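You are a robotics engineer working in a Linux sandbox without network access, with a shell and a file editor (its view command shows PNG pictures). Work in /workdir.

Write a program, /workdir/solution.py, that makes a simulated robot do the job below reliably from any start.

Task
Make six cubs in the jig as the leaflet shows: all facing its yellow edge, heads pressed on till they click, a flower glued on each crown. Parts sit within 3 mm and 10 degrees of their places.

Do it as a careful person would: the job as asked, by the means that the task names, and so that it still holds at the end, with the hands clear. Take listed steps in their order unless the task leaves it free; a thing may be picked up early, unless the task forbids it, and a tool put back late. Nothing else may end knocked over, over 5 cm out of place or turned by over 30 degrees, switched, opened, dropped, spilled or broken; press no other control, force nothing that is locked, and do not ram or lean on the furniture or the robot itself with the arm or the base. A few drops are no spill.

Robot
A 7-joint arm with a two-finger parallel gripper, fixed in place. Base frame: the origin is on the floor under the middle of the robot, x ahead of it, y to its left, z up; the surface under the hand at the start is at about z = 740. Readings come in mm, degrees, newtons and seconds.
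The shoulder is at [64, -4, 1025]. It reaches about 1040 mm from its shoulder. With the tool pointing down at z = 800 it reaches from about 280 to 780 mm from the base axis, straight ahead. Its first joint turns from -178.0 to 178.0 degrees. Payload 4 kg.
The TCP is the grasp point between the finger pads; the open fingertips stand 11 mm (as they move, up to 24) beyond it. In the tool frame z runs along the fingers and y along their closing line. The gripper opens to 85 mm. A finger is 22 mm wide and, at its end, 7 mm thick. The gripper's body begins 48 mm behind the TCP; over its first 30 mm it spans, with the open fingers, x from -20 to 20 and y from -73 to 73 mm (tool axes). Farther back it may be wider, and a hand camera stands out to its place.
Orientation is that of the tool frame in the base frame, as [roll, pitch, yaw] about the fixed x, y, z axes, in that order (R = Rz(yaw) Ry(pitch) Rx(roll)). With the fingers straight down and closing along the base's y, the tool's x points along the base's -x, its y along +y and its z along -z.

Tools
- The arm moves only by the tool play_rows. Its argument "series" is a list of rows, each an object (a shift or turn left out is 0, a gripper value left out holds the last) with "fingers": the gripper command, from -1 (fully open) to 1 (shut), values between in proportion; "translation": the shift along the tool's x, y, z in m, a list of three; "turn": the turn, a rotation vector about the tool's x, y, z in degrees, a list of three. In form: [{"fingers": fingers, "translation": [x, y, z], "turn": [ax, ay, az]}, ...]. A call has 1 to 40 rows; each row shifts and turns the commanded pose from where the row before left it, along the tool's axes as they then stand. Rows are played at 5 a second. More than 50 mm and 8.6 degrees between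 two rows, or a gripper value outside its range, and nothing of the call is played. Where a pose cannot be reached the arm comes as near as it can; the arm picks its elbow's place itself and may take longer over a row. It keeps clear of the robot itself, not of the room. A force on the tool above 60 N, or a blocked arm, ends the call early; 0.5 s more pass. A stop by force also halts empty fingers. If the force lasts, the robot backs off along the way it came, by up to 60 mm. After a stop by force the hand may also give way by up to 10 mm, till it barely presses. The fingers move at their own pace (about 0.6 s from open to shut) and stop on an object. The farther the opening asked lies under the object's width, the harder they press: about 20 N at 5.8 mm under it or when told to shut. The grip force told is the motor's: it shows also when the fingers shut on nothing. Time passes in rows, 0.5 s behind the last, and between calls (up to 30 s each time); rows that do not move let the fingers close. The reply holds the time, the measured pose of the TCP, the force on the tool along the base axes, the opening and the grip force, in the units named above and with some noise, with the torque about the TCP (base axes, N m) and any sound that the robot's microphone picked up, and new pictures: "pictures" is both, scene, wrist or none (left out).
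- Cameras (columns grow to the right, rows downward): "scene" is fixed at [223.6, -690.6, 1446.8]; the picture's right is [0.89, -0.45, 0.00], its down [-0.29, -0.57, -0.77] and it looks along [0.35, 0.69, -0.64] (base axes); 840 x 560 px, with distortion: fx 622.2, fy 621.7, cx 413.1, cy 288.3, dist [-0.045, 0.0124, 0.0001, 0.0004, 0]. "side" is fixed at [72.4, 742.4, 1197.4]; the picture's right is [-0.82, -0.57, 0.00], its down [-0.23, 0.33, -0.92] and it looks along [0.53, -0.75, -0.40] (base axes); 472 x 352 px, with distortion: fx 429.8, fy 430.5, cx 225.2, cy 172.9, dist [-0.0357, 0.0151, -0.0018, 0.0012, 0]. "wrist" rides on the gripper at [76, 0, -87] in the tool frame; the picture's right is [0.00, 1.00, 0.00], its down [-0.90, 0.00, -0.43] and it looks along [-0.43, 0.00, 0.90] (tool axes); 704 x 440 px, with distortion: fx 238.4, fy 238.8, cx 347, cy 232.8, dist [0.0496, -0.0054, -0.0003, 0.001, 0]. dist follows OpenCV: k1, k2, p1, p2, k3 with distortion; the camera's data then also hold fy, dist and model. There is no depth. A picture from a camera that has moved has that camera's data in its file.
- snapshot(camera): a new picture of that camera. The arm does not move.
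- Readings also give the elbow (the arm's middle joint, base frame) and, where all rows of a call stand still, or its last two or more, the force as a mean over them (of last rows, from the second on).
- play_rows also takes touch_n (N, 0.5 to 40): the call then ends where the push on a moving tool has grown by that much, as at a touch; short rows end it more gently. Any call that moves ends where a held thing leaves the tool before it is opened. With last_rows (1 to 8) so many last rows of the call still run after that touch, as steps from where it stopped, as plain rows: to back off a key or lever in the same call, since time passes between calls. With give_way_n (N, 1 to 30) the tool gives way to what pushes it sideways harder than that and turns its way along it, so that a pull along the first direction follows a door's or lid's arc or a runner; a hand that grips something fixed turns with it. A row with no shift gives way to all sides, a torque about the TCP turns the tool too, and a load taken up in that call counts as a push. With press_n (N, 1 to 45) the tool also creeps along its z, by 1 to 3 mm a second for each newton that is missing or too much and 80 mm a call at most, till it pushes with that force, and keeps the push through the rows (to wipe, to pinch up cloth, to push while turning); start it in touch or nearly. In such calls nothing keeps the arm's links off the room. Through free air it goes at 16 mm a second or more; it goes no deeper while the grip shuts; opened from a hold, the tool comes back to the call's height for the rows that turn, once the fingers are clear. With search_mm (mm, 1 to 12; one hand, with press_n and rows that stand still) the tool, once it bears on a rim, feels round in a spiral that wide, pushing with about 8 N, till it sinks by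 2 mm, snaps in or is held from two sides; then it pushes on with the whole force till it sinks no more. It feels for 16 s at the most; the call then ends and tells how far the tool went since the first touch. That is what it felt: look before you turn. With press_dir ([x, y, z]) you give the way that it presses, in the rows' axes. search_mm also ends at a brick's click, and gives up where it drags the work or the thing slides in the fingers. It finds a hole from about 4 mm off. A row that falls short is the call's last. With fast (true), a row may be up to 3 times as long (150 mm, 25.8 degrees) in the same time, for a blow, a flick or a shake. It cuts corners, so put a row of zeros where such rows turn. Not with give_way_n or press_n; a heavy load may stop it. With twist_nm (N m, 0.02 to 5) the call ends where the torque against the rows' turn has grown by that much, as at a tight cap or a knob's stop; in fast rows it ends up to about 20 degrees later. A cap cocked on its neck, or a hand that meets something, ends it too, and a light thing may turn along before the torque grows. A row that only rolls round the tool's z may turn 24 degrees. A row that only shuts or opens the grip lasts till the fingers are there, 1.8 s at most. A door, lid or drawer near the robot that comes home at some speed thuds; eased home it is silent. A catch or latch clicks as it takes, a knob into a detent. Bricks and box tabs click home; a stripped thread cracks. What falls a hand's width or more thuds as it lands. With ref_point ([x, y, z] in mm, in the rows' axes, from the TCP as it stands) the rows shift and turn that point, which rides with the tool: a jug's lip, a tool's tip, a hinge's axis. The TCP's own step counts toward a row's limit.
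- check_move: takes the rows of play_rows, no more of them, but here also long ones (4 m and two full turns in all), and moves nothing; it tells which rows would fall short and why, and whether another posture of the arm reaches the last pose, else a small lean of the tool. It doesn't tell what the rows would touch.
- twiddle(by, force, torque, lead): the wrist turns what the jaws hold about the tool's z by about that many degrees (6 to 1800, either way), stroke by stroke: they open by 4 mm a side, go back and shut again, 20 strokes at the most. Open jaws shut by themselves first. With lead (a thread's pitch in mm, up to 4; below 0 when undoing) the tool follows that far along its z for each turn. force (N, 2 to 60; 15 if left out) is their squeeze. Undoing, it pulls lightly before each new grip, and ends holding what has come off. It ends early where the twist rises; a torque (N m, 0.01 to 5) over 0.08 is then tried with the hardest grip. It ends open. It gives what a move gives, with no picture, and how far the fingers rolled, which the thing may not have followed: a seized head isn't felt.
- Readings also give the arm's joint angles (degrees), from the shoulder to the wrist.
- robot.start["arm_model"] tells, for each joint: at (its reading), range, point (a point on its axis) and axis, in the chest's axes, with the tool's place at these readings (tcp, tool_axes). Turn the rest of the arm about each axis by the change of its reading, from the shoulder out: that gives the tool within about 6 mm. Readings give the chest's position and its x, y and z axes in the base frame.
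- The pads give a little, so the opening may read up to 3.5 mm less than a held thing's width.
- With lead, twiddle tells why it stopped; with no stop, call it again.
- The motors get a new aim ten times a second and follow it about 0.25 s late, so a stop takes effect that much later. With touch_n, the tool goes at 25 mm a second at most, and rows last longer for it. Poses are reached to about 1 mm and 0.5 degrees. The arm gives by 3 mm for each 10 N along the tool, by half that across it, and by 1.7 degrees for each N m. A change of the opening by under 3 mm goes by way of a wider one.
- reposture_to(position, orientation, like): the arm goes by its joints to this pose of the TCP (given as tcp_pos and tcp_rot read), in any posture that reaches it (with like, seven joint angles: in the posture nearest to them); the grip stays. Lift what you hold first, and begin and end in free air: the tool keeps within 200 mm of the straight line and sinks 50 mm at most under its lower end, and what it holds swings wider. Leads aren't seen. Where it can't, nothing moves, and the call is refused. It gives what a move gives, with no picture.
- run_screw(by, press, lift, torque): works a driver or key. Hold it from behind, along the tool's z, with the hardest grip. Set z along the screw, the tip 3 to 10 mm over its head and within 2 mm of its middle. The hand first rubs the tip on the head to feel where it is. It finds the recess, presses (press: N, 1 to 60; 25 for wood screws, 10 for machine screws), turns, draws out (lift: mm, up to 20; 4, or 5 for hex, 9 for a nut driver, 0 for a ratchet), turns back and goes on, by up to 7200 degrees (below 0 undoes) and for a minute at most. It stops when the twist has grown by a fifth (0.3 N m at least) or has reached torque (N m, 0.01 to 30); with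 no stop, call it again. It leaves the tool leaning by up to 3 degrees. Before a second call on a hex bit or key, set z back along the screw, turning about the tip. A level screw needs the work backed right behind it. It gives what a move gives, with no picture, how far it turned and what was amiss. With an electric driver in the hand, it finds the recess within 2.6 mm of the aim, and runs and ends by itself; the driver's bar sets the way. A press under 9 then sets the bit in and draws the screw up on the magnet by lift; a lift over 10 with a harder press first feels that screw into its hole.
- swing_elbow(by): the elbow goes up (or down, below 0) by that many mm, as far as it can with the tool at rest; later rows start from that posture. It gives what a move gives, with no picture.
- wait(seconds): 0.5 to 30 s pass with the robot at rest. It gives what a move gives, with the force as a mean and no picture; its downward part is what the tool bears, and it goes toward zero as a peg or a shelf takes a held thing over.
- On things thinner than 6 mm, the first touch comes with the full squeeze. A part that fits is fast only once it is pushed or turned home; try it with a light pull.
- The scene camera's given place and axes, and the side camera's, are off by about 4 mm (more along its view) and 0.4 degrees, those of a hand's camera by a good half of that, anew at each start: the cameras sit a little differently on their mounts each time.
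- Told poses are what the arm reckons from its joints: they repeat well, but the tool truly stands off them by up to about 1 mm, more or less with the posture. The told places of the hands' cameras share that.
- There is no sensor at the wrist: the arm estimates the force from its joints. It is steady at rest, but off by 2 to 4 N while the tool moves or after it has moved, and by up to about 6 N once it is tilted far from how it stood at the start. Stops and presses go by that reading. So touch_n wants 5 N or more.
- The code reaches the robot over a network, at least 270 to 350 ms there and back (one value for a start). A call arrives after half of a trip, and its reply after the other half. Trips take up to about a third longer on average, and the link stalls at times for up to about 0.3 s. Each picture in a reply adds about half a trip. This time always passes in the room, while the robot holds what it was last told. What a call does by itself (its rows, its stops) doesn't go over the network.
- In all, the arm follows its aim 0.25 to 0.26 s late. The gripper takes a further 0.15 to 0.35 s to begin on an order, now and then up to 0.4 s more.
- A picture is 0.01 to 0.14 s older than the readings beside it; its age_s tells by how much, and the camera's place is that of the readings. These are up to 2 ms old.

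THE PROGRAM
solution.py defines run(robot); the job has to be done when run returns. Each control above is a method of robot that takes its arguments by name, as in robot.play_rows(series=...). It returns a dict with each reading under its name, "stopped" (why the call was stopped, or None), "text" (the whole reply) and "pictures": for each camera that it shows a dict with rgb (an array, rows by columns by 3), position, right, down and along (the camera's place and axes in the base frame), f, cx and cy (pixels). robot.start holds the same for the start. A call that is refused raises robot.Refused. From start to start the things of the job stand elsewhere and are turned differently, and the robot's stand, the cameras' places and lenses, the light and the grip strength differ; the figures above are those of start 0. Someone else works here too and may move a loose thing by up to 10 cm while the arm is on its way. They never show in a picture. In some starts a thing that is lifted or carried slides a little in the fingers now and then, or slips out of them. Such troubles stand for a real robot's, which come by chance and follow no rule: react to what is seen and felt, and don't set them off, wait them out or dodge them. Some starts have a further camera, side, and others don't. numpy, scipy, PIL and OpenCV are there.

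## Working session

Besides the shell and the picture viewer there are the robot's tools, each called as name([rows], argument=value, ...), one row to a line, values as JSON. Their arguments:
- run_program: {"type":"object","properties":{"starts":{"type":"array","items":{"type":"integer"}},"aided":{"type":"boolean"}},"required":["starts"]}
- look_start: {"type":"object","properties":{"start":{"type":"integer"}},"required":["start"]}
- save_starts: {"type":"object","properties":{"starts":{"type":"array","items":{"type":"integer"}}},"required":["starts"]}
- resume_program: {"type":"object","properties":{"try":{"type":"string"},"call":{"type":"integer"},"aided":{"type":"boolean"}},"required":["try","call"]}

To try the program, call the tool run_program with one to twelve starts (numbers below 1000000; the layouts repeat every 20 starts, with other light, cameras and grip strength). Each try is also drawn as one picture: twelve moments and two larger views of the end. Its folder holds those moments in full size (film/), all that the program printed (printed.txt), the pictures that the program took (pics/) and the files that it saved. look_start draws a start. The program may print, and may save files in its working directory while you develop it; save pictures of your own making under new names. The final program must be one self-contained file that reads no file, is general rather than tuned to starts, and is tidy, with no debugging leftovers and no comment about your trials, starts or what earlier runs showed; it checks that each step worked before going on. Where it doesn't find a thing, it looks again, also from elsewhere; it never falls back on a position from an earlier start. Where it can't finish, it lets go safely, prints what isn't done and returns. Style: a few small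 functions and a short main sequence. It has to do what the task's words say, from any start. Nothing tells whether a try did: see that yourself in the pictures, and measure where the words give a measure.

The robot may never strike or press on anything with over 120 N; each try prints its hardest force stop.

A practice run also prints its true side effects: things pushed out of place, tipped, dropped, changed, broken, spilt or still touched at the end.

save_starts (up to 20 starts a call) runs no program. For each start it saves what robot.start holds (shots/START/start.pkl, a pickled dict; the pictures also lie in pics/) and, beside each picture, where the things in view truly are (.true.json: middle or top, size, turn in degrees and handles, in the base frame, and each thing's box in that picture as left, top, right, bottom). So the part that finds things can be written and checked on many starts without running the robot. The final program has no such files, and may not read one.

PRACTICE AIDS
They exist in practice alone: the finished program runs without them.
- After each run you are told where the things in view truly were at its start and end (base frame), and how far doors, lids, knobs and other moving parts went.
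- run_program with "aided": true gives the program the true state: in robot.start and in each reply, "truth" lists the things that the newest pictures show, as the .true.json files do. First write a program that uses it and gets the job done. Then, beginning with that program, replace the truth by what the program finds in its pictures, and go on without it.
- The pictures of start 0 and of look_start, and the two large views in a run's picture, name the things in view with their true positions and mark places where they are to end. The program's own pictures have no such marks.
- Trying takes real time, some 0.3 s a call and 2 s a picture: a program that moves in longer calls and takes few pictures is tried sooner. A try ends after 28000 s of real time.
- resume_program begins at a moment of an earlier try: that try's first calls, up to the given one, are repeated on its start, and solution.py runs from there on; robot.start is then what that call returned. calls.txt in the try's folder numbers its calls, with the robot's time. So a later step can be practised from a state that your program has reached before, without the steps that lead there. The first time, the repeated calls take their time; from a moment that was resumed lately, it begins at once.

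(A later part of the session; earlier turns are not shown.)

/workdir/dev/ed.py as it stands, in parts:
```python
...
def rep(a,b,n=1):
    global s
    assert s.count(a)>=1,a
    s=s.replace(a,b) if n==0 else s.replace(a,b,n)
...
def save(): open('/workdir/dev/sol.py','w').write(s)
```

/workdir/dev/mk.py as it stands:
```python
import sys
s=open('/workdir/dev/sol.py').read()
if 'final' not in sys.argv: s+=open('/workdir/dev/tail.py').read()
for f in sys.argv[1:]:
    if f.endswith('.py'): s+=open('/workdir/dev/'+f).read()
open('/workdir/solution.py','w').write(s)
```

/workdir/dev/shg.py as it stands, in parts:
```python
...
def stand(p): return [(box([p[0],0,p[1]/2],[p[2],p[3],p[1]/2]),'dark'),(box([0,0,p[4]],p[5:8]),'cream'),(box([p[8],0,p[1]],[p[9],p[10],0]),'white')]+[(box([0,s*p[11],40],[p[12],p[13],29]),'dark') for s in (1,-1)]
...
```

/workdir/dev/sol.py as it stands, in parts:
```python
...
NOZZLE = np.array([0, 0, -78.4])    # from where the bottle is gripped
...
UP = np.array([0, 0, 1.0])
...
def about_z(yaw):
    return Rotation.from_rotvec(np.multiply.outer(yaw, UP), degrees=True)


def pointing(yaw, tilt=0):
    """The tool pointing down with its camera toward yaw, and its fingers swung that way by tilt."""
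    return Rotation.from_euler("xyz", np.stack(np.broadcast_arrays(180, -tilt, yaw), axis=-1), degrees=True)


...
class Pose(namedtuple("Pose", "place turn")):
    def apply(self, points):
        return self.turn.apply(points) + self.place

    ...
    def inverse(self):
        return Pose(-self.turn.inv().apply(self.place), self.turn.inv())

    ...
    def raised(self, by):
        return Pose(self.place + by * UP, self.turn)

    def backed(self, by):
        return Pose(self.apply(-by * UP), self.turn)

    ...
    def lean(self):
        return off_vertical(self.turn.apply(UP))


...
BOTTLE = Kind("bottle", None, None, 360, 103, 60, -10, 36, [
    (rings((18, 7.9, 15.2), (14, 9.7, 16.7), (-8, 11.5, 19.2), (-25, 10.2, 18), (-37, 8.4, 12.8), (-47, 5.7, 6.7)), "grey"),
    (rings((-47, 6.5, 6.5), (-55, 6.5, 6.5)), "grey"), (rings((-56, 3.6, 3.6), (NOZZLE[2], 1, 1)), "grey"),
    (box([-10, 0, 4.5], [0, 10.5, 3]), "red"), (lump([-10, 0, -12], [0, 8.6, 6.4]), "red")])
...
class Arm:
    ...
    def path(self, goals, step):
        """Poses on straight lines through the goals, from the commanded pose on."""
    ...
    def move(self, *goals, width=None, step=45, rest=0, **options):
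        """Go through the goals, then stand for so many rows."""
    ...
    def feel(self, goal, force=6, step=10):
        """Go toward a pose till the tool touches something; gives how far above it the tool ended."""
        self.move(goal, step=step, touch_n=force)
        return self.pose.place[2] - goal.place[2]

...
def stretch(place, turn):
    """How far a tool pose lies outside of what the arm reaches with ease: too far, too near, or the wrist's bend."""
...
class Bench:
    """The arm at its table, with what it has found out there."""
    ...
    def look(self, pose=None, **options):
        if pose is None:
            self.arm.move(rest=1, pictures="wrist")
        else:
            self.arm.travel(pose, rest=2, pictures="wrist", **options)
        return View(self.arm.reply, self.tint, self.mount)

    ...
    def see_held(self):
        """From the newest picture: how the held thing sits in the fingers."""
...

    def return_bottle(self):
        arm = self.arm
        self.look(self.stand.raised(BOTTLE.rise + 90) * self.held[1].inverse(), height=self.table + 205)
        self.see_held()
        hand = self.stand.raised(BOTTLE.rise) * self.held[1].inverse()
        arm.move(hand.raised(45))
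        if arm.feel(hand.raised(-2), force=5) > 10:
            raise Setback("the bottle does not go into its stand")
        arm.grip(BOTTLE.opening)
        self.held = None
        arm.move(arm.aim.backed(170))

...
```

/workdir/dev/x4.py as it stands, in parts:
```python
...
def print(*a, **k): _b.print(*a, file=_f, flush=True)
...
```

```bash
cd /workdir/dev; cat f.sh; ./f.sh 034_start1061 398 424 2>/dev/null | cut -c1-260 | head -90
```

```text
#!/bin/bash
awk -v a=$2 -v b=$3 '/^[0-9]+ t/{n=$1} n>=a&&n<=b' /workdir/runs/$1/dbg.txt | sed -E 's/np.float64//g; s/np\.//g; s/array//g; s/ q \[[^]]*\]//; s/ +/ /g; s/<add_next//; s/\[ /[/g; s/\.( |\])/\1/g' | cut -c1-${4:-170}
398 t1126 look<take_bottle<dab n7 [725 -373.9 902.5] [-180 27 -175] F [-1 1 -4] w 60.5 0.1 
 fit take_bottle glue [752.8 -370.5 740.4] yaw 6.1 lean 0.0 share 0.36 
399 t1130 feel<take_bottle<dab n6 [748 -370.7 853.4] [180 27 -174] F [-1 0 -0] w 60.5 0.0 
400 t1131 grip<take_bottle<dab n1 [747.7 -371.2 854.6] [180 27 -174] F [-2 0 1] w 36.5 11.5 
401 t1133 take_bottle<dab<add_flower n7 [747.1 -371.3 944.8] [-180 27 -174] F [-3 2 -3] w 36.5 11.5 
402 t1136 look<dab<add_flower n11 [601.8 -110.1 935.9] [180 27 -175] F [-1 -1 -2] w 36.5 11.6 
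 fit see_held bottle [605.1 -109.1 922.6] yaw 2.5 lean 8.2 share 0.35 
403 t1138 close_in<dab<add_flower n1 [591.4 -110.1 905.5] [180 27 -175] F [-2 -1 -2] w 36.5 11.4 
404 t1140 feel<dab<add_flower n6 [592.2 -110.9 895 ] [180 27 -175] F [-2 0 -1] w 36.5 12.1 STOP 
405 t1144 look<return_bottle<dab n12 [748.4 -367 947.1] [180 19 -172] F [-1 0 -1] w 36.5 11.5 {'out of reach, approached as far as the arm can': 'row 9 (row 9: joint 4 at
 SETBACK a place is out of the arm's reach
406 t1145 wait<recover n0 [749.1 -366.6 946.4] [180 19 -172] F [-0 -0 -1] w 36.5 11.6 
407 t1146 look<return_bottle<recover n3 [748.4 -368 946.3] [180 19 -172] F [0 1 -2] w 36.5 11.4 {'out of reach, approached as far as the arm can': 'row 1 (row 1: joint 4 
 SETBACK a place is out of the arm's reach
408 t1148 wait<recover n0 [748.6 -367.7 946.4] [180 19 -172] F [0 1 -2] w 36.5 11.3 
409 t1149 look<return_bottle<recover n3 [748.8 -368.8 946.4] [180 19 -172] F [0 1 -1] w 36.5 11.2 {'out of reach, approached as far as the arm can': 'row 1 (row 1: joint 
 SETBACK a place is out of the arm's reach
410 t1150 wait<recover n0 [748.9 -368.7 946.4] [180 19 -172] F [-0 1 -2] w 36.5 11.9 
411 t1151 look<return_bottle<recover n3 [749.2 -368.9 945.9] [180 19 -172] F [-0 1 -0] w 36.5 11.5 {'out of reach, approached as far as the arm can': 'row 1 (row 1: joint
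 SETBACK a place is out of the arm's reach
412 t1153 wait<recover n0 [749.1 -368.9 945.9] [180 19 -172] F [-1 1 -1] w 36.5 11.6 
413 t1154 look<return_bottle<recover n3 [749.1 -368.9 945.9] [180 19 -172] F [-1 1 -0] w 36.5 12.2 {'out of reach, approached as far as the arm can': 'row 1 (row 1: joint
 SETBACK a place is out of the arm's reach
414 t1156 wait<recover n0 [749.1 -368.9 945.9] [180 19 -172] F [-0 1 -1] w 36.5 11.8 
415 t1156 look<return_bottle<recover n3 [749.3 -369.4 945.9] [180 19 -172] F [-1 2 -0] w 36.5 11.3 {'out of reach, approached as far as the arm can': 'row 1 (row 1: joint
 SETBACK a place is out of the arm's reach
416 t1158 wait<recover n0 [749.3 -369.3 946 ] [180 19 -172] F [-1 1 -0] w 36.5 11.9 
417 t1159 look<return_bottle<recover n3 [748.5 -369.9 945.6] [180 19 -172] F [-2 2 0] w 36.5 11.4 {'out of reach, approached as far as the arm can': 'row 1 (row 1: joint 
 SETBACK a place is out of the arm's reach
418 t1161 wait<recover n0 [748.6 -369.8 945.7] [180 19 -172] F [-2 2 -0] w 36.5 12.0 
419 t1162 look<return_bottle<recover n3 [749.5 -369.4 946.4] [180 19 -172] F [-2 2 0] w 36.5 11.8 {'out of reach, approached as far as the arm can': 'row 1 (row 1: joint 
 fit see_held bottle [753.1 -368.4 931 ] yaw 5.8 lean 1.2 share 0.39 
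420 t1164 return_bottle<recover n1 [748.1 -372.2 903.5] [179 20 -172] F [-0 1 -2] w 36.5 12.0 
421 t1167 feel<return_bottle<recover n5 [749 -372.1 856.2] [179 20 -172] F [2 1 -2] w 36.5 11.2 
422 t1168 grip<return_bottle<recover n1 [747.8 -371.7 856.4] [179 20 -172] F [-1 -1 -1] w 60.0 0.2 
423 t1170 return_bottle<recover n4 [689.5 -382.5 1015.9] [179 20 -172] F [-1 -1 -2] w 60.0 0.1 
424 t1171 grip<recover n1 [690.4 -382.3 1016.2] [179 20 -172] F [-2 0 -3] w 66.4 0.1 
```

```bash
cd /workdir/dev; grep -E "^(39[5-9]|40[0-7]|419|42[0-3]) t" ../runs/034_start1061/dbg.txt | cut -c1-520; grep -E "take_bottle" ../runs/034_start1061/dbg.txt | grep -E "grip<" | cut -c1-200
```

```text
395 t1112 look<examine<find n15 [ 366.3 -113.9  910.9] [-180.  -10.  -17.] F [-0. -0. -1.] w 85.1 0.0 q [-21, 7, 0, 128, -2, 33, 5]  
396 t1117 take_bottle<dab<add_flower n12 [ 671.6 -379.3 1004.5] [-180.  -15.  -29.] F [-2.  0. -1.] w 60.5 0.1 q [-30, 50, 5, 37, -5, 77, 4]  
397 t1124 reposture<take_bottle<dab n0 [ 672.4 -378.4 1005. ] [-180.   27. -175.] F [-1.  2. -3.] w 60.5 0.1 q [-33, 45, 15, 51, -33, 67, -123]  
398 t1126 look<take_bottle<dab n7 [ 725.  -373.9  902.5] [-180.   27. -175.] F [-1.  1. -4.] w 60.5 0.1 q [-31, 56, 14, 49, -35, 58, -123]  
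399 t1130 feel<take_bottle<dab n6 [ 748.  -370.7  853.4] [ 180.   27. -174.] F [-1.  0. -0.] w 60.5 0.0 q [-30, 61, 13, 46, -36, 55, -122]  
400 t1131 grip<take_bottle<dab n1 [ 747.7 -371.2  854.6] [ 180.   27. -174.] F [-2.  0.  1.] w 36.5 11.5 q [-30, 61, 13, 46, -36, 56, -122]  
401 t1133 take_bottle<dab<add_flower n7 [ 747.1 -371.3  944.8] [-180.   27. -174.] F [-3.  2. -3.] w 36.5 11.5 q [-30, 58, 15, 37, -34, 67, -128]  
402 t1136 look<dab<add_flower n11 [ 601.8 -110.1  935.9] [ 180.   27. -175.] F [-1. -1. -2.] w 36.5 11.6 q [-5, 24, 15, 104, -34, 30, -130]  
403 t1138 close_in<dab<add_flower n1 [ 591.4 -110.1  905.5] [ 180.   27. -175.] F [-2. -1. -2.] w 36.5 11.4 q [-10, 26, 9, 108, -37, 24, -125]  
404 t1140 feel<dab<add_flower n6 [ 592.2 -110.9  895. ] [ 180.   27. -175.] F [-2.  0. -1.] w 36.5 12.1 q [-11, 27, 8, 109, -38, 23, -124] STOP 
405 t1144 look<return_bottle<dab n12 [ 748.4 -367.   947.1] [ 180.   19. -172.] F [-1.  0. -1.] w 36.5 11.5 q [-32, 71, 20, 2, -33, 92, -140]  {'out of reach, approached as far as the arm can': 'row 9 (row 9: joint 4 at its end (1 is at the shoulder); short by 5.0 mm and 0.0 degrees)'}
406 t1145 wait<recover n0 [ 749.1 -366.6  946.4] [ 180.   19. -172.] F [-0. -0. -1.] w 36.5 11.6 q [-32, 71, 20, 2, -33, 92, -140]  
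407 t1146 look<return_bottle<recover n3 [ 748.4 -368.   946.3] [ 180.   19. -172.] F [ 0.  1. -2.] w 36.5 11.4 q [-32, 72, 20, 1, -33, 92, -140]  {'out of reach, approached as far as the arm can': 'row 1 (row 1: joint 4 at its end (1 is at the shoulder); short by 4.0 mm and 0.0 degrees)'}
419 t1162 look<return_bottle<recover n3 [ 749.5 -369.4  946.4] [ 180.   19. -172.] F [-2.  2.  0.] w 36.5 11.8 q [-32, 72, 20, 1, -33, 91, -140]  {'out of reach, approached as far as the arm can': 'row 1 (row 1: joint 4 at its end (1 is at the shoulder); short by 4.0 mm and 1.0 degrees)'}
420 t1164 return_bottle<recover n1 [ 748.1 -372.2  903.5] [ 179.   20. -172.] F [-0.  1. -2.] w 36.5 12.0 q [-30, 67, 18, 21, -32, 78, -132]  
421 t1167 feel<return_bottle<recover n5 [ 749.  -372.1  856.2] [ 179.   20. -172.] F [ 2.  1. -2.] w 36.5 11.2 q [-30, 68, 18, 28, -32, 71, -129]  
422 t1168 grip<return_bottle<recover n1 [ 747.8 -371.7  856.4] [ 179.   20. -172.] F [-1. -1. -1.] w 60.0 0.2 q [-30, 68, 17, 29, -32, 71, -129]  
423 t1170 return_bottle<recover n4 [ 689.5 -382.5 1015.9] [ 179.   20. -172.] F [-1. -1. -2.] w 60.0 0.1 q [-33, 56, 18, 25, -31, 86, -130]  
238 t678 grip<take_bottle<dab n1 [ 754.1 -371.   853.8] [-180.   27. -175.] F [ 1.  1. -2.] w 36.5 11.1 q [-31, 62, 11, 44, -32, 55, -125]  
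270 t769 grip<take_bottle<dab n1 [ 753.8 -371.2  854.4] [-180.   27. -175.] F [-1. -0. -1.] w 36.5 12.7 q [-30, 62, 11, 45, -33, 55, -125]  
313 t888 grip<take_bottle<dab n1 [ 751.5 -371.3  854.7] [-180.   27. -175.] F [-2.  1. -1.] w 36.5 12.3 q [-30, 62, 12, 45, -34, 56, -124]  
356 t1010 grip<take_bottle<dab n1 [ 749.6 -371.2  854.5] [-180.   27. -175.] F [-2. -0. -1.] w 36.5 11.7 q [-30, 61, 13, 46, -35, 55, -123]  
400 t1131 grip<take_bottle<dab n1 [ 747.7 -371.2  854.6] [ 180.   27. -174.] F [-2.  0.  1.] w 36.5 11.5 q [-30, 61, 13, 46, -36, 56, -122]  
433 t1205 grip<take_bottle<dab n1 [ 745.9 -371.5  854.2] [-180.   27. -174.] F [ 2. -0. -2.] w 36.5 12.5 q [-31, 61, 11, 47, -33, 55, -123]  
488 t1367 grip<take_bottle<dab n1 [ 743.3 -371.4  853.9] [-180.   27. -174.] F [ 1.  2. -1.] w 36.5 12.1 q [-30, 61, 14, 47, -37, 55, -121]  
```

```bash
cd /workdir/dev; ./f.sh 034_start1021 200 226 220 | grep -v likeness; echo; ./f.sh 034_start1021 286 304 220| grep -v likeness; echo; ./f.sh 034_start1021 424 445 220| grep -v "likeness\|fit_upright"
```

```text
200 t551 look<let_go<leave n4 [605.1 -105.8 838 ] [-180 -5 -91] F [1 -1 -2] w 45.1 0.0 
 fit leave head [607.6 -110.4 790.8] yaw -179.8 lean 0.0 share 0.64 | true [605.0, -110.0, 791.0] yaw -180 tilt 0 err [1.5 -0.4 -0.2] 0
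201 t555 look<examine<find n15 [345 -386.4 910.1] [-180 -10 -48] F [2 -3 -2] w 85.1 0.1 
 fit fit_upright head [388.7 -426.6 755.8] yaw -38.6 lean 0.0 share 0.68 | true [388.0, -427.0, 754.0] yaw -39 tilt 0 err [1.5 -0.3 1.8] 0
 fit fit_upright head [388.7 -426.6 755.8] yaw -38.6 lean 0.0 share 0.68 | true [388.0, -427.0, 754.0] yaw -39 tilt 0 err [1.5 -0.3 1.8] 0
 choose_grip [(([388.7, -426.6, 771.3]), (-128.6), 0), True_]
202 t560 look<take<add_head n17 [388.1 -427.1 824.7] [-180 0 -129] F [0 -4 -3] w 51.2 0.1 
 fit take head [388.7 -426.7 754 ] yaw -38.7 lean 0.0 share 0.75 | true [388.0, -427.0, 754.0] yaw -39 tilt 0 err [1.6 -0.4 -0 ] 0
203 t562 close_in<take<add_head n1 [388.4 -427.5 800.6] [-180 0 -129] F [-0 -3 -0] w 51.2 0.1 
204 t564 feel<take<add_head n4 [387.5 -425.6 767.6] [-180 0 -129] F [-0 -2 -1] w 51.2 0.1 
205 t566 grip<take<add_head n1 [388.2 -425.8 768.5] [-180 0 -129] F [-0 -2 -0] w 34.7 34.7 
 held head [0.4 0.1 13.5] tilt 3 rel yaw 90
206 t567 carry<line_up<add_head n3 [388.1 -426.3 793.4] [-180 0 -129] F [1 -3 -2] w 34.7 34.3 
 held head [0.7 -0.3 13.4] tilt 3 rel yaw 90
207 t575 carry<line_up<add_head n33 [607.1 -47 835 ] [-180 0 90] F [2 -1 -2] w 34.4 33.7 
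 held head [1 -1.1 12 ] tilt 7 rel yaw 90
 fit see_held head [608.7 -46.9 822.1] yaw 180.0 lean 5.5 share 0.37 | true [606.0, -46.0, 823.0] yaw -180 tilt 7 err [1.6 -0.9 -0.9] -0
208 t576 close_in<line_up<add_head n1 [606.1 -47.1 818.5] [-180 -6 90] F [1 -3 -2] w 34.4 34.3 
 held head [1 -1.1 11.7] tilt 10 rel yaw 90
209 t578 feel<add_head n7 [605 -48.6 803.6] [-180 -5 90] F [-0 -3 5] w 34.4 33.3 
 held body [0.4 1.1 34.8] tilt 0 rel yaw 90
 held head [0.5 -1 11.7] tilt 9 rel yaw 90
210 t580 feel<add_head n2 [605.3 -48.5 803 ] [-180 -5 90] F [-2 -4 10] w 34.4 33.9 
 held body [-0.7 0.8 34.1] tilt 1 rel yaw 90
 held head [1.4 -0.3 12.2] tilt 8 rel yaw 90
 SETBACK the head did not click
211 t581 wait<recover n0 [605.2 -48.6 803 ] [-180 -5 90] F [-2 -4 10] w 34.4 34.1 
 held body [-0.6 0.9 34.1] tilt 1 rel yaw 90
 held head [0.5 -0.2 12.1] tilt 8 rel yaw 90
 choose_release [(([419 , -58.2, 769.1]), (-8.1), 5)]
212 t582 carry<set_down<recover n3 [605.3 -48.7 821.8] [-180 -5 90] F [1 -3 -1] w 34.4 33.5 
 held head [0.6 -0.3 11.9] tilt 8 rel yaw 90
213 t586 carry<set_down<recover n15 [418 -59.4 824.7] [-180 -5 -8] F [-0 -2 -0] w 34.4 33.9 
 held head [0.9 -0.6 11.8] tilt 8 rel yaw 90
214 t591 feel<set_down<recover n16 [418.2 -59.5 767 ] [-180 -5 -8] F [-3 -2 -1] w 34.4 34.1 STOP 
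 held head [0.7 -0.7 12.1] tilt 8 rel yaw 89
215 t592 grip<let_go<set_down n1 [418.7 -59.5 767 ] [-180 -5 -8] F [-2 -3 -2] w 45.1 0.2 
216 t594 look<let_go<set_down n4 [415.5 -58.7 807.1] [-180 -5 -8] F [2 -4 -2] w 45.1 0.0 
217 t595 grip<recover n1 [415.3 -58.7 807 ] [-180 -5 -8] F [2 -3 -3] w 51.2 0.1 
218 t597 recover n5 [410.2 -59.2 930 ] [-180 -5 -8] F [0 -2 -4] w 51.2 0.0 
219 t598 straighten<recover n2 [415.5 -59.7 990.6] [-180 -5 -8] F [0 -4 -4] w 51.2 0.1 
220 t600 reposture<straighten<recover n0 [415.8 -59.3 989.8] [180 -0 -8] F [1 -2 -2] w 51.2 0.1 
221 t603 look<examine<find n6 [360.8 -51.6 911.1] [180 -10 -8] F [2 -1 1] w 85.1 0.0 
 fit fit_upright head [421.8 -62.9 755.8] yaw 81.4 lean 0.0 share 0.72 | true [421.0, -62.0, 754.0] yaw 81 tilt 0 err [1 0.2 1.8] 0
 fit fit_upright head [421.8 -62.9 755.8] yaw 81.3 lean 0.0 share 0.69 | true [421.0, -62.0, 754.0] yaw 81 tilt 0 err [0.9 0.2 1.8] 0
 choose_grip [(([421.8, -62.9, 771.3]), (-8.7), 0), True_]
222 t607 look<take<add_head n8 [421.6 -62.9 826.3] [-180 0 -8] F [1 -2 -1] w 51.2 0.0 
 fit take head [421.8 -62.8 754.6] yaw 81.2 lean 0.0 share 0.71 | true [421.0, -62.0, 754.0] yaw 81 tilt 0 err [1 0.3 0.6] 0
223 t608 close_in<take<add_head n1 [421.3 -62.6 802 ] [-180 0 -9] F [-0 -4 -2] w 51.2 0.1 
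224 t610 feel<take<add_head n4 [421.9 -63.3 770 ] [-180 0 -9] F [0 -2 -1] w 51.2 0.0 
225 t612 grip<take<add_head n1 [422 -63.2 770.2] [-180 0 -9] F [1 -2 -2] w 34.7 34.6 
 held head [-1 -0 15.2] tilt 3 rel yaw 90
226 t613 carry<line_up<add_head n3 [421.6 -63.1 794.7] [-180 0 -9] F [-0 -5 -3] w 34.7 34.5 
 held head [-1.6 0.2 15.7] tilt 3 rel yaw 90

286 t788 reposture<take_bottle<dab n0 [677.4 -378.8 1005.1] [-180 27 -175] F [0 -3 -3] w 59.9 0.1 
287 t790 look<take_bottle<dab n7 [729.4 -374.5 902.5] [-180 27 -175] F [-1 -3 -2] w 59.9 0.1 
 fit take_bottle glue [759.9 -372.1 739.8] yaw 4.9 lean 0.0 share 0.43 
288 t794 feel<take_bottle<dab n6 [754.6 -373 853.4] [-180 27 -175] F [0 -2 -0] w 59.9 0.1 
289 t795 grip<take_bottle<dab n1 [754.8 -372.8 853 ] [-180 27 -175] F [0 -2 -1] w 36.4 13.4 
290 t798 take_bottle<dab<add_flower n7 [754.1 -372.8 943 ] [-180 27 -175] F [0 -3 -3] w 36.4 13.1 
291 t801 look<dab<add_flower n12 [539.6 -111.1 934 ] [180 27 -177] F [-1 -4 -3] w 36.4 13.4 
 fit see_held bottle [546.1 -111.1 923.3] yaw 2.5 lean 1.3 share 0.44 
292 t803 close_in<dab<add_flower n1 [539.3 -111.1 902.4] [-180 27 -176] F [-0 -3 -2] w 36.4 13.5 
293 t805 feel<dab<add_flower n6 [541.4 -110.7 893.4] [-180 27 -176] F [1 -2 -2] w 36.4 13.2 STOP 
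294 t808 look<return_bottle<dab n13 [753.3 -372.3 941.7] [-180 28 -174] F [-0 -4 -2] w 36.1 13.1 
 fit see_held bottle [758.3 -372.1 931.5] yaw 2.8 lean 1.1 share 0.45 
295 t810 return_bottle<dab<add_flower n2 [754.5 -372.8 895.8] [180 29 -173] F [2 -3 -0] w 36.1 13.1 
296 t812 feel<return_bottle<dab n5 [754.5 -372.5 874 ] [180 29 -172] F [-1 -2 -4] w 36.1 12.6 STOP 
 SETBACK the bottle does not go into its stand
297 t813 wait<recover n0 [754.3 -372.5 874.7] [180 29 -172] F [-1 -1 -4] w 36.1 13.1 
298 t815 look<return_bottle<recover n4 [754 -372.6 943.3] [-180 29 -172] F [1 -4 -1] w 36.1 12.8 
 fit see_held bottle [760.8 -371.9 932.4] yaw 4.5 lean 0.7 share 0.44 
299 t816 return_bottle<recover n1 [754 -373.8 903.7] [-180 30 -171] F [-0 -4 2] w 36.1 13.3 
300 t819 feel<return_bottle<recover n5 [753.4 -372.8 860.8] [-180 30 -171] F [-0 -4 -2] w 36.1 12.8 STOP 
301 t821 grip<return_bottle<recover n1 [753.4 -372.9 861 ] [-180 30 -171] F [-0 -4 -2] w 59.9 0.1 
302 t822 return_bottle<recover n4 [668.8 -384.9 1009.2] [-180 30 -171] F [1 -4 -2] w 59.9 0.0 
303 t824 grip<recover n1 [669.3 -384.9 1009.6] [-180 30 -171] F [0 -3 -2] w 66.1 0.1 
304 t825 recover n3 [642.5 -389.4 1055.9] [-180 30 -171] F [1 -2 -3] w 66.1 0.0 

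424 t1164 grip<let_go<leave n1 [607.4 -173.1 829.7] [180 -0 18] F [1 -4 -1] w 30.5 0.1 
425 t1166 look<let_go<leave n4 [607.4 -172.9 869.7] [180 -0 18] F [0 -2 -1] w 30.5 0.0 
 fit leave flower [606.7 -173.2 809.2] yaw 35.9 lean 0.0 share 0.68 | true [606.0, -173.0, 809.0] yaw -36 tilt 0 err [0.7 -0.2 0.2] -0
426 t1168 look<examine<find n9 [733.1 -105.9 910.4] [-180 -10 -8] F [-2 -5 -1] w 84.8 0.0 
 choose_grip [(([793.9, -114.9, 767.6]), (8.7), 16), False_]
427 t1173 look<take<fetch n9 [778.5 -117.9 819.8] [180 -16 8] F [-1 -3 -1] w 30.5 0.1 
 fit take flower [792.3 -115.1 744.2] yaw 27.5 lean 0.0 share 0.68 | true [791.0, -115.0, 744.0] yaw 100 tilt 0 err [1.3 -0.1 0.2] -1
428 t1174 close_in<take<fetch n1 [793.3 -115.3 797 ] [-180 -16 9] F [2 -3 -3] w 30.5 0.0 
429 t1177 feel<take<fetch n4 [793.7 -114.7 765.9] [-180 -16 9] F [-0 -3 0] w 30.5 0.0 STOP 
430 t1178 take<fetch<add_flower n1 [793.5 -116 766.8] [180 -16 10] F [-1 -4 -0] w 30.5 0.1 
431 t1180 grip<take<fetch n1 [793.9 -115.7 767.2] [180 -16 10] F [1 -3 1] w 19.6 34.3 
 held ower [-8.2 -0 21.8] tilt 0 rel yaw 90
 choose_release [(([424.1, -113.5, 765.9]), (-84.8), 16)]
432 t1181 carry<set_down<fetch n3 [793.5 -114.6 791.2] [180 -16 10] F [1 -4 -3] w 19.6 34.7 
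 held ower [-8.8 -0 21.6] tilt 0 rel yaw 90
433 t1186 carry<set_down<fetch n16 [423.8 -115.9 821.1] [-180 -16 -84] F [0 -3 -2] w 18.8 0.1 
434 t1187 feel<set_down<fetch n16 [424 -115.7 820.1] [-180 -16 -84] F [1 -4 -1] w 0.0 28.3 stopped in row 2: the held thing left the tool; the commande 
 SETBACK the spot is not clear
435 t1188 wait<recover n0 [424.1 -115.9 819.8] [-180 -16 -84] F [1 -4 -1] w 0.0 28.4 
436 t1190 grip<recover n1 [424.1 -115.9 819.8] [-180 -16 -84] F [1 -4 -1] w 5.9 0.0 
437 t1192 recover n5 [422.3 -101 930.1] [-180 -16 -84] F [1 -2 -1] w 5.9 0.0 
438 t1193 straighten<recover n2 [422.8 -100.1 990.2] [-180 -16 -84] F [1 -3 -2] w 5.9 0.2 
439 t1198 reposture<straighten<recover n0 [423 -100.4 989.9] [180 0 -13] F [-1 -3 -2] w 5.9 0.1 
440 t1202 look<survey<find n12 [379.8 -450.1 999.9] [-180 0 0] F [1 -2 -4] w 84.8 0.0 
441 t1205 look<survey<find n10 [379.9 -224.9 999.3] [-180 0 0] F [0 -2 -1] w 84.8 0.0 
442 t1208 look<survey<find n10 [379.9 0.3 999.7] [-180 0 0] F [-1 -2 -1] w 84.8 0.0 
443 t1211 look<survey<find n10 [379.6 225.2 998.9] [-180 0 0] F [2 -3 -1] w 84.8 0.1 
444 t1214 look<survey<find n10 [380.1 450.4 999.8] [-180 -0 0] F [-1 -2 -0] w 84.8 0.1 
445 t1217 look<survey<find n10 [640.2 449.8 999.2] [180 -28 0] F [-0 -4 -2] w 84.8 0.0 
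```

```bash
cd /workdir; for d in runs/*/; do f=$d/dbg.txt; [ -f $f ] || continue; l=$(grep -m1 -E "^[0-9]+ t[0-9]+ take_bottle<dab<add_flower n7" $f | sed -E 's/F \[[^]]*\]//; s/ +/ /g' | cut -d' ' -f5-); [ -n "$l" ] && echo "$(( $(basename $d | sed 's/.*start//') % 20 )) $l"; done | sort -n -s -k1,1 | awk '!s[$1]++'; echo; grep -h "see_held bottle" runs/*/dbg.txt | sed -E 's/.*lean ([0-9.]+).*/\1/' | sort -n | awk '{a[int($1)]++} END{for(i=0;i<30;i++) if(a[i]) printf "%d:%d ", i, a[i]}'
```

```text
0 [ 808.9 -208.2 943.7] [180. 27. 167.] w 36.0 12.6 q [-31, 58, -46, 49, 45, 58, 162] 
1 [ 752.4 -372.3 944.3] [-180. 27. -175.] w 36.0 9.4 q [-31, 58, 12, 36, -30, 66, -131] 
2 [ 748. -269.5 945.1] [-180. 27. -167.] w 36.0 10.7 q [-22, 50, 14, 54, -33, 60, -124] 
3 [ 747.4 -174.7 943.8] [-180. 27. 177.] w 36.4 11.7 q [-4, 43, 24, 71, -33, 46, -144] 
4 [ 762.7 -306.7 944.3] [-180. 27. 174.] w 36.4 19.6 q [-17, 52, 24, 52, -36, 56, -141] 
5 [ 751.1 -114.6 944.2] [180. 27. 168.] w 36.4 16.6 q [-30, 48, -44, 72, 48, 49, 146] 
6 [ 755.7 -230. 943.6] [ 180. 27. -179.] w 36.3 15.8 q [-12, 46, 21, 62, -34, 52, -137] 
7 [ 749.4 -181.6 943.5] [ 180. 27. -169.] w 35.9 10.2 q [-14, 44, 13, 65, -31, 51, -130] 
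8 [ 764.2 -239.4 943.8] [-180. 27. -175.] w 36.5 11.7 q [-15, 49, 20, 57, -35, 55, -133] 
9 [ 749.7 -376.4 943.5] [-180. 27. -173.] w 35.9 15.5 q [-31, 59, 15, 34, -33, 68, -128] 
10 [746.6 -69.4 947.1] [180. 27. 172.] w 35.6 12.3 q [-29, 48, -50, 74, 52, 50, 144] 
11 [ 742.9 -325. 948.2] [-180. 27. -178.] w 35.4 6.2 q [-25, 51, 16, 51, -32, 58, -133] 
12 [ 756.1 -319.4 943.7] [-180. 27. 171.] w 36.0 8.4 q [-17, 52, 28, 53, -38, 56, -142] 
13 [749.3 -57.3 943.7] [180. 27. 171.] w 35.9 10.3 q [-24, 45, -39, 74, 44, 46, 145] 
14 [ 756.5 -351.7 944.1] [-180. 27. 165.] w 36.5 6.6 q [-18, 54, 30, 49, -38, 57, -148] 
15 [ 766.4 -104.3 944.5] [-180. 27. 180.] w 36.5 17.2 q [9, 46, 39, 70, -45, 50, -142] 
16 [ 748.5 -151.8 944.5] [-180. 27. -173.] w 35.9 7.5 q [-5, 43, 23, 70, -36, 49, -133] 
17 [ 756.1 -255.4 944.8] [180. 27. 179.] w 36.4 13.6 q [-14, 48, 24, 60, -36, 53, -137] 
18 [ 764.1 -243.8 944.2] [180. 27. 180.] w 36.3 12.8 q [-13, 48, 23, 58, -36, 54, -138] 

0:126 1:152 2:66 3:14 4:11 5:6 6:9 7:21 8:10 9:3 
```

```bash
cd /workdir/dev; cat ed.py; python - <<'E'
from ed import *
rep('''    def return_bottle(self):
        arm = self.arm
        self.look(self.stand.raised(BOTTLE.rise + 90) * self.held[1].inverse(), height=self.table + 205)
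        self.see_held()
        hand = self.stand.raised(BOTTLE.rise) * self.held[1].inverse()
        arm.move(hand.raised(45))
        if arm.feel(hand.raised(-2), force=5) > 10:
''','''    def over_stand(self, height):
        """The tool pose that holds the bottle so high over its seat, and as upright as the arm's reach allows."""
        seat = self.stand.raised(BOTTLE.rise + height)
        leans = [Rotation.from_euler("y", -lean, degrees=True) for lean in range(20)]
        hands = [seat * Pose(NOZZLE - lean.apply(NOZZLE), lean) * self.held[1].inverse() for lean in leans]
        return min(hands, key=lambda hand: max(stretch(*hand), 12))

    def return_bottle(self):
        arm = self.arm
        self.look(self.over_stand(90), height=self.table + 205)
        self.see_held()
        arm.move(self.over_stand(45))
        if arm.feel(self.over_stand(-2), force=5) > 10:
''')
save()
E
python lint.py; cat x4.py; python - <<'E'
import sys; sys.path.insert(0,'/workdir/dev')
from sol import *
class B: pass
for sx,sy,yaw in ((752.8,-370.5,6),(755,-60,-9),(765,-105,0),(815,-208,-13),(750,-380,7)):
  for slid in (-18,-9,0,9,18):
    b=B(); b.stand=Pose(np.array([sx,sy,740.]),about_z(yaw))
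    grip = Pose(BOTTLE.rise * UP, pointing(180, -27)).backed(12)
    held=(b.stand*grip).inverse()*b.stand.raised(BOTTLE.rise)*Pose(np.zeros(3),Rotation.from_euler('y',slid,degrees=True))
    b.held=BOTTLE,held
    print(sx,sy,slid,[(round((Bench.over_stand(b,h)*held).lean),round(180-Bench.over_stand(b,h).lean),round(stretch(*Bench.over_stand(b,h)))) for h in (90,45,-2)])
E
```

```text
s=open('/workdir/dev/sol.py').read()
def rep(a,b,n=1):
    global s
    assert s.count(a)>=1,a
    s=s.replace(a,b) if n==0 else s.replace(a,b,n)
def between(a,b,new):
    global s
    i=s.index(a); j=s.index(b,i); s=s[:i]+new+s[j:]
def save(): open('/workdir/dev/sol.py','w').write(s)
unused {'run'}
135 1103

# ---- practice drops
import builtins as _b
def print(*a, **k): _b.print(*a, file=_f, flush=True)
_carry, _move = Bench.carry, Arm.move
_R = {}
def _c(self, hand, **o):
    rng = _R.setdefault('rng', np.random.default_rng(int(abs(self.jig.place[1]) * 100)))
    if self.bound and rng.random() < 0.3: self.arm.sabotage = min(rng.uniform(0.1, 1.25), 1); _R['kind'] = self.held[0].name
    return _carry(self, hand, **o)
def _m(self, *goals, **o):
    f, self.sabotage = getattr(self, 'sabotage', None), None
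    if f is None: return _move(self, *goals, **o)
    poses = self.path(goals, o.get('step', 45)); poses += poses[-1:] * 3
    k = int(f * (len(poses) - 5)); poses = poses[:k + 5]
    rows = [{"translation": (s / 1000).tolist(), "turn": t.as_rotvec(degrees=True).tolist()} for s, t in (a.inverse() * b for a, b in zip(poses, poses[1:]))]
    rows[k]['fingers'] = 1 - (self.width + 8) / 42.5
    self.call(self.robot.play_rows, poses[-1], series=rows[:40])
    self.wait(1); self.grip(0)
    _say('DROP', _R['kind'], round(f, 2), self.pose.place)
    raise Setback('dropped')
Bench.carry, Arm.move = _c, _m
752.8 -370.5 -18 [(10, 19, 10), (8, 17, 10), (6, 15, 11)]
752.8 -370.5 -9 [(3, 21, 9), (1, 19, 8), (0, 18, 4)]
752.8 -370.5 0 [(0, 27, 0), (0, 27, 0), (0, 27, 0)]
752.8 -370.5 9 [(0, 36, 0), (0, 36, 0), (0, 36, 0)]
752.8 -370.5 18 [(0, 45, 0), (0, 45, 0), (0, 45, 0)]
755 -60 -18 [(0, 9, 0), (0, 9, 0), (0, 9, 0)]
755 -60 -9 [(0, 18, 0), (0, 18, 0), (0, 18, 0)]
755 -60 0 [(0, 27, 0), (0, 27, 0), (0, 27, 0)]
755 -60 9 [(0, 36, 0), (0, 36, 0), (0, 36, 6)]
755 -60 18 [(0, 45, 15), (0, 45, 27), (0, 45, 38)]
765 -105 -18 [(0, 9, 0), (0, 9, 0), (0, 9, 0)]
765 -105 -9 [(0, 18, 0), (0, 18, 0), (0, 18, 0)]
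765 -105 0 [(0, 27, 0), (0, 27, 0), (0, 27, 0)]
765 -105 9 [(0, 36, 0), (0, 36, 0), (0, 36, 2)]
765 -105 18 [(0, 45, 11), (0, 45, 22), (0, 45, 33)]
815 -208 -18 [(7, 16, 6), (5, 14, 8), (4, 13, 5)]
815 -208 -9 [(0, 18, 5), (0, 18, 0), (0, 18, 0)]
815 -208 0 [(0, 27, 0), (0, 27, 0), (0, 27, 0)]
815 -208 9 [(0, 36, 0), (0, 36, 0), (0, 36, 0)]
815 -208 18 [(0, 45, 0), (0, 45, 8), (0, 45, 18)]
750 -380 -18 [(11, 20, 9), (9, 18, 8), (7, 16, 9)]
750 -380 -9 [(4, 22, 8), (2, 20, 7), (0, 18, 8)]
750 -380 0 [(0, 27, 0), (0, 27, 0), (0, 27, 0)]
750 -380 9 [(0, 36, 0), (0, 36, 0), (0, 36, 0)]
750 -380 18 [(0, 45, 0), (0, 45, 0), (0, 45, 0)]
```

```bash
cd /workdir/dev; python mk.py x4.py
```

```text
(no output)
```

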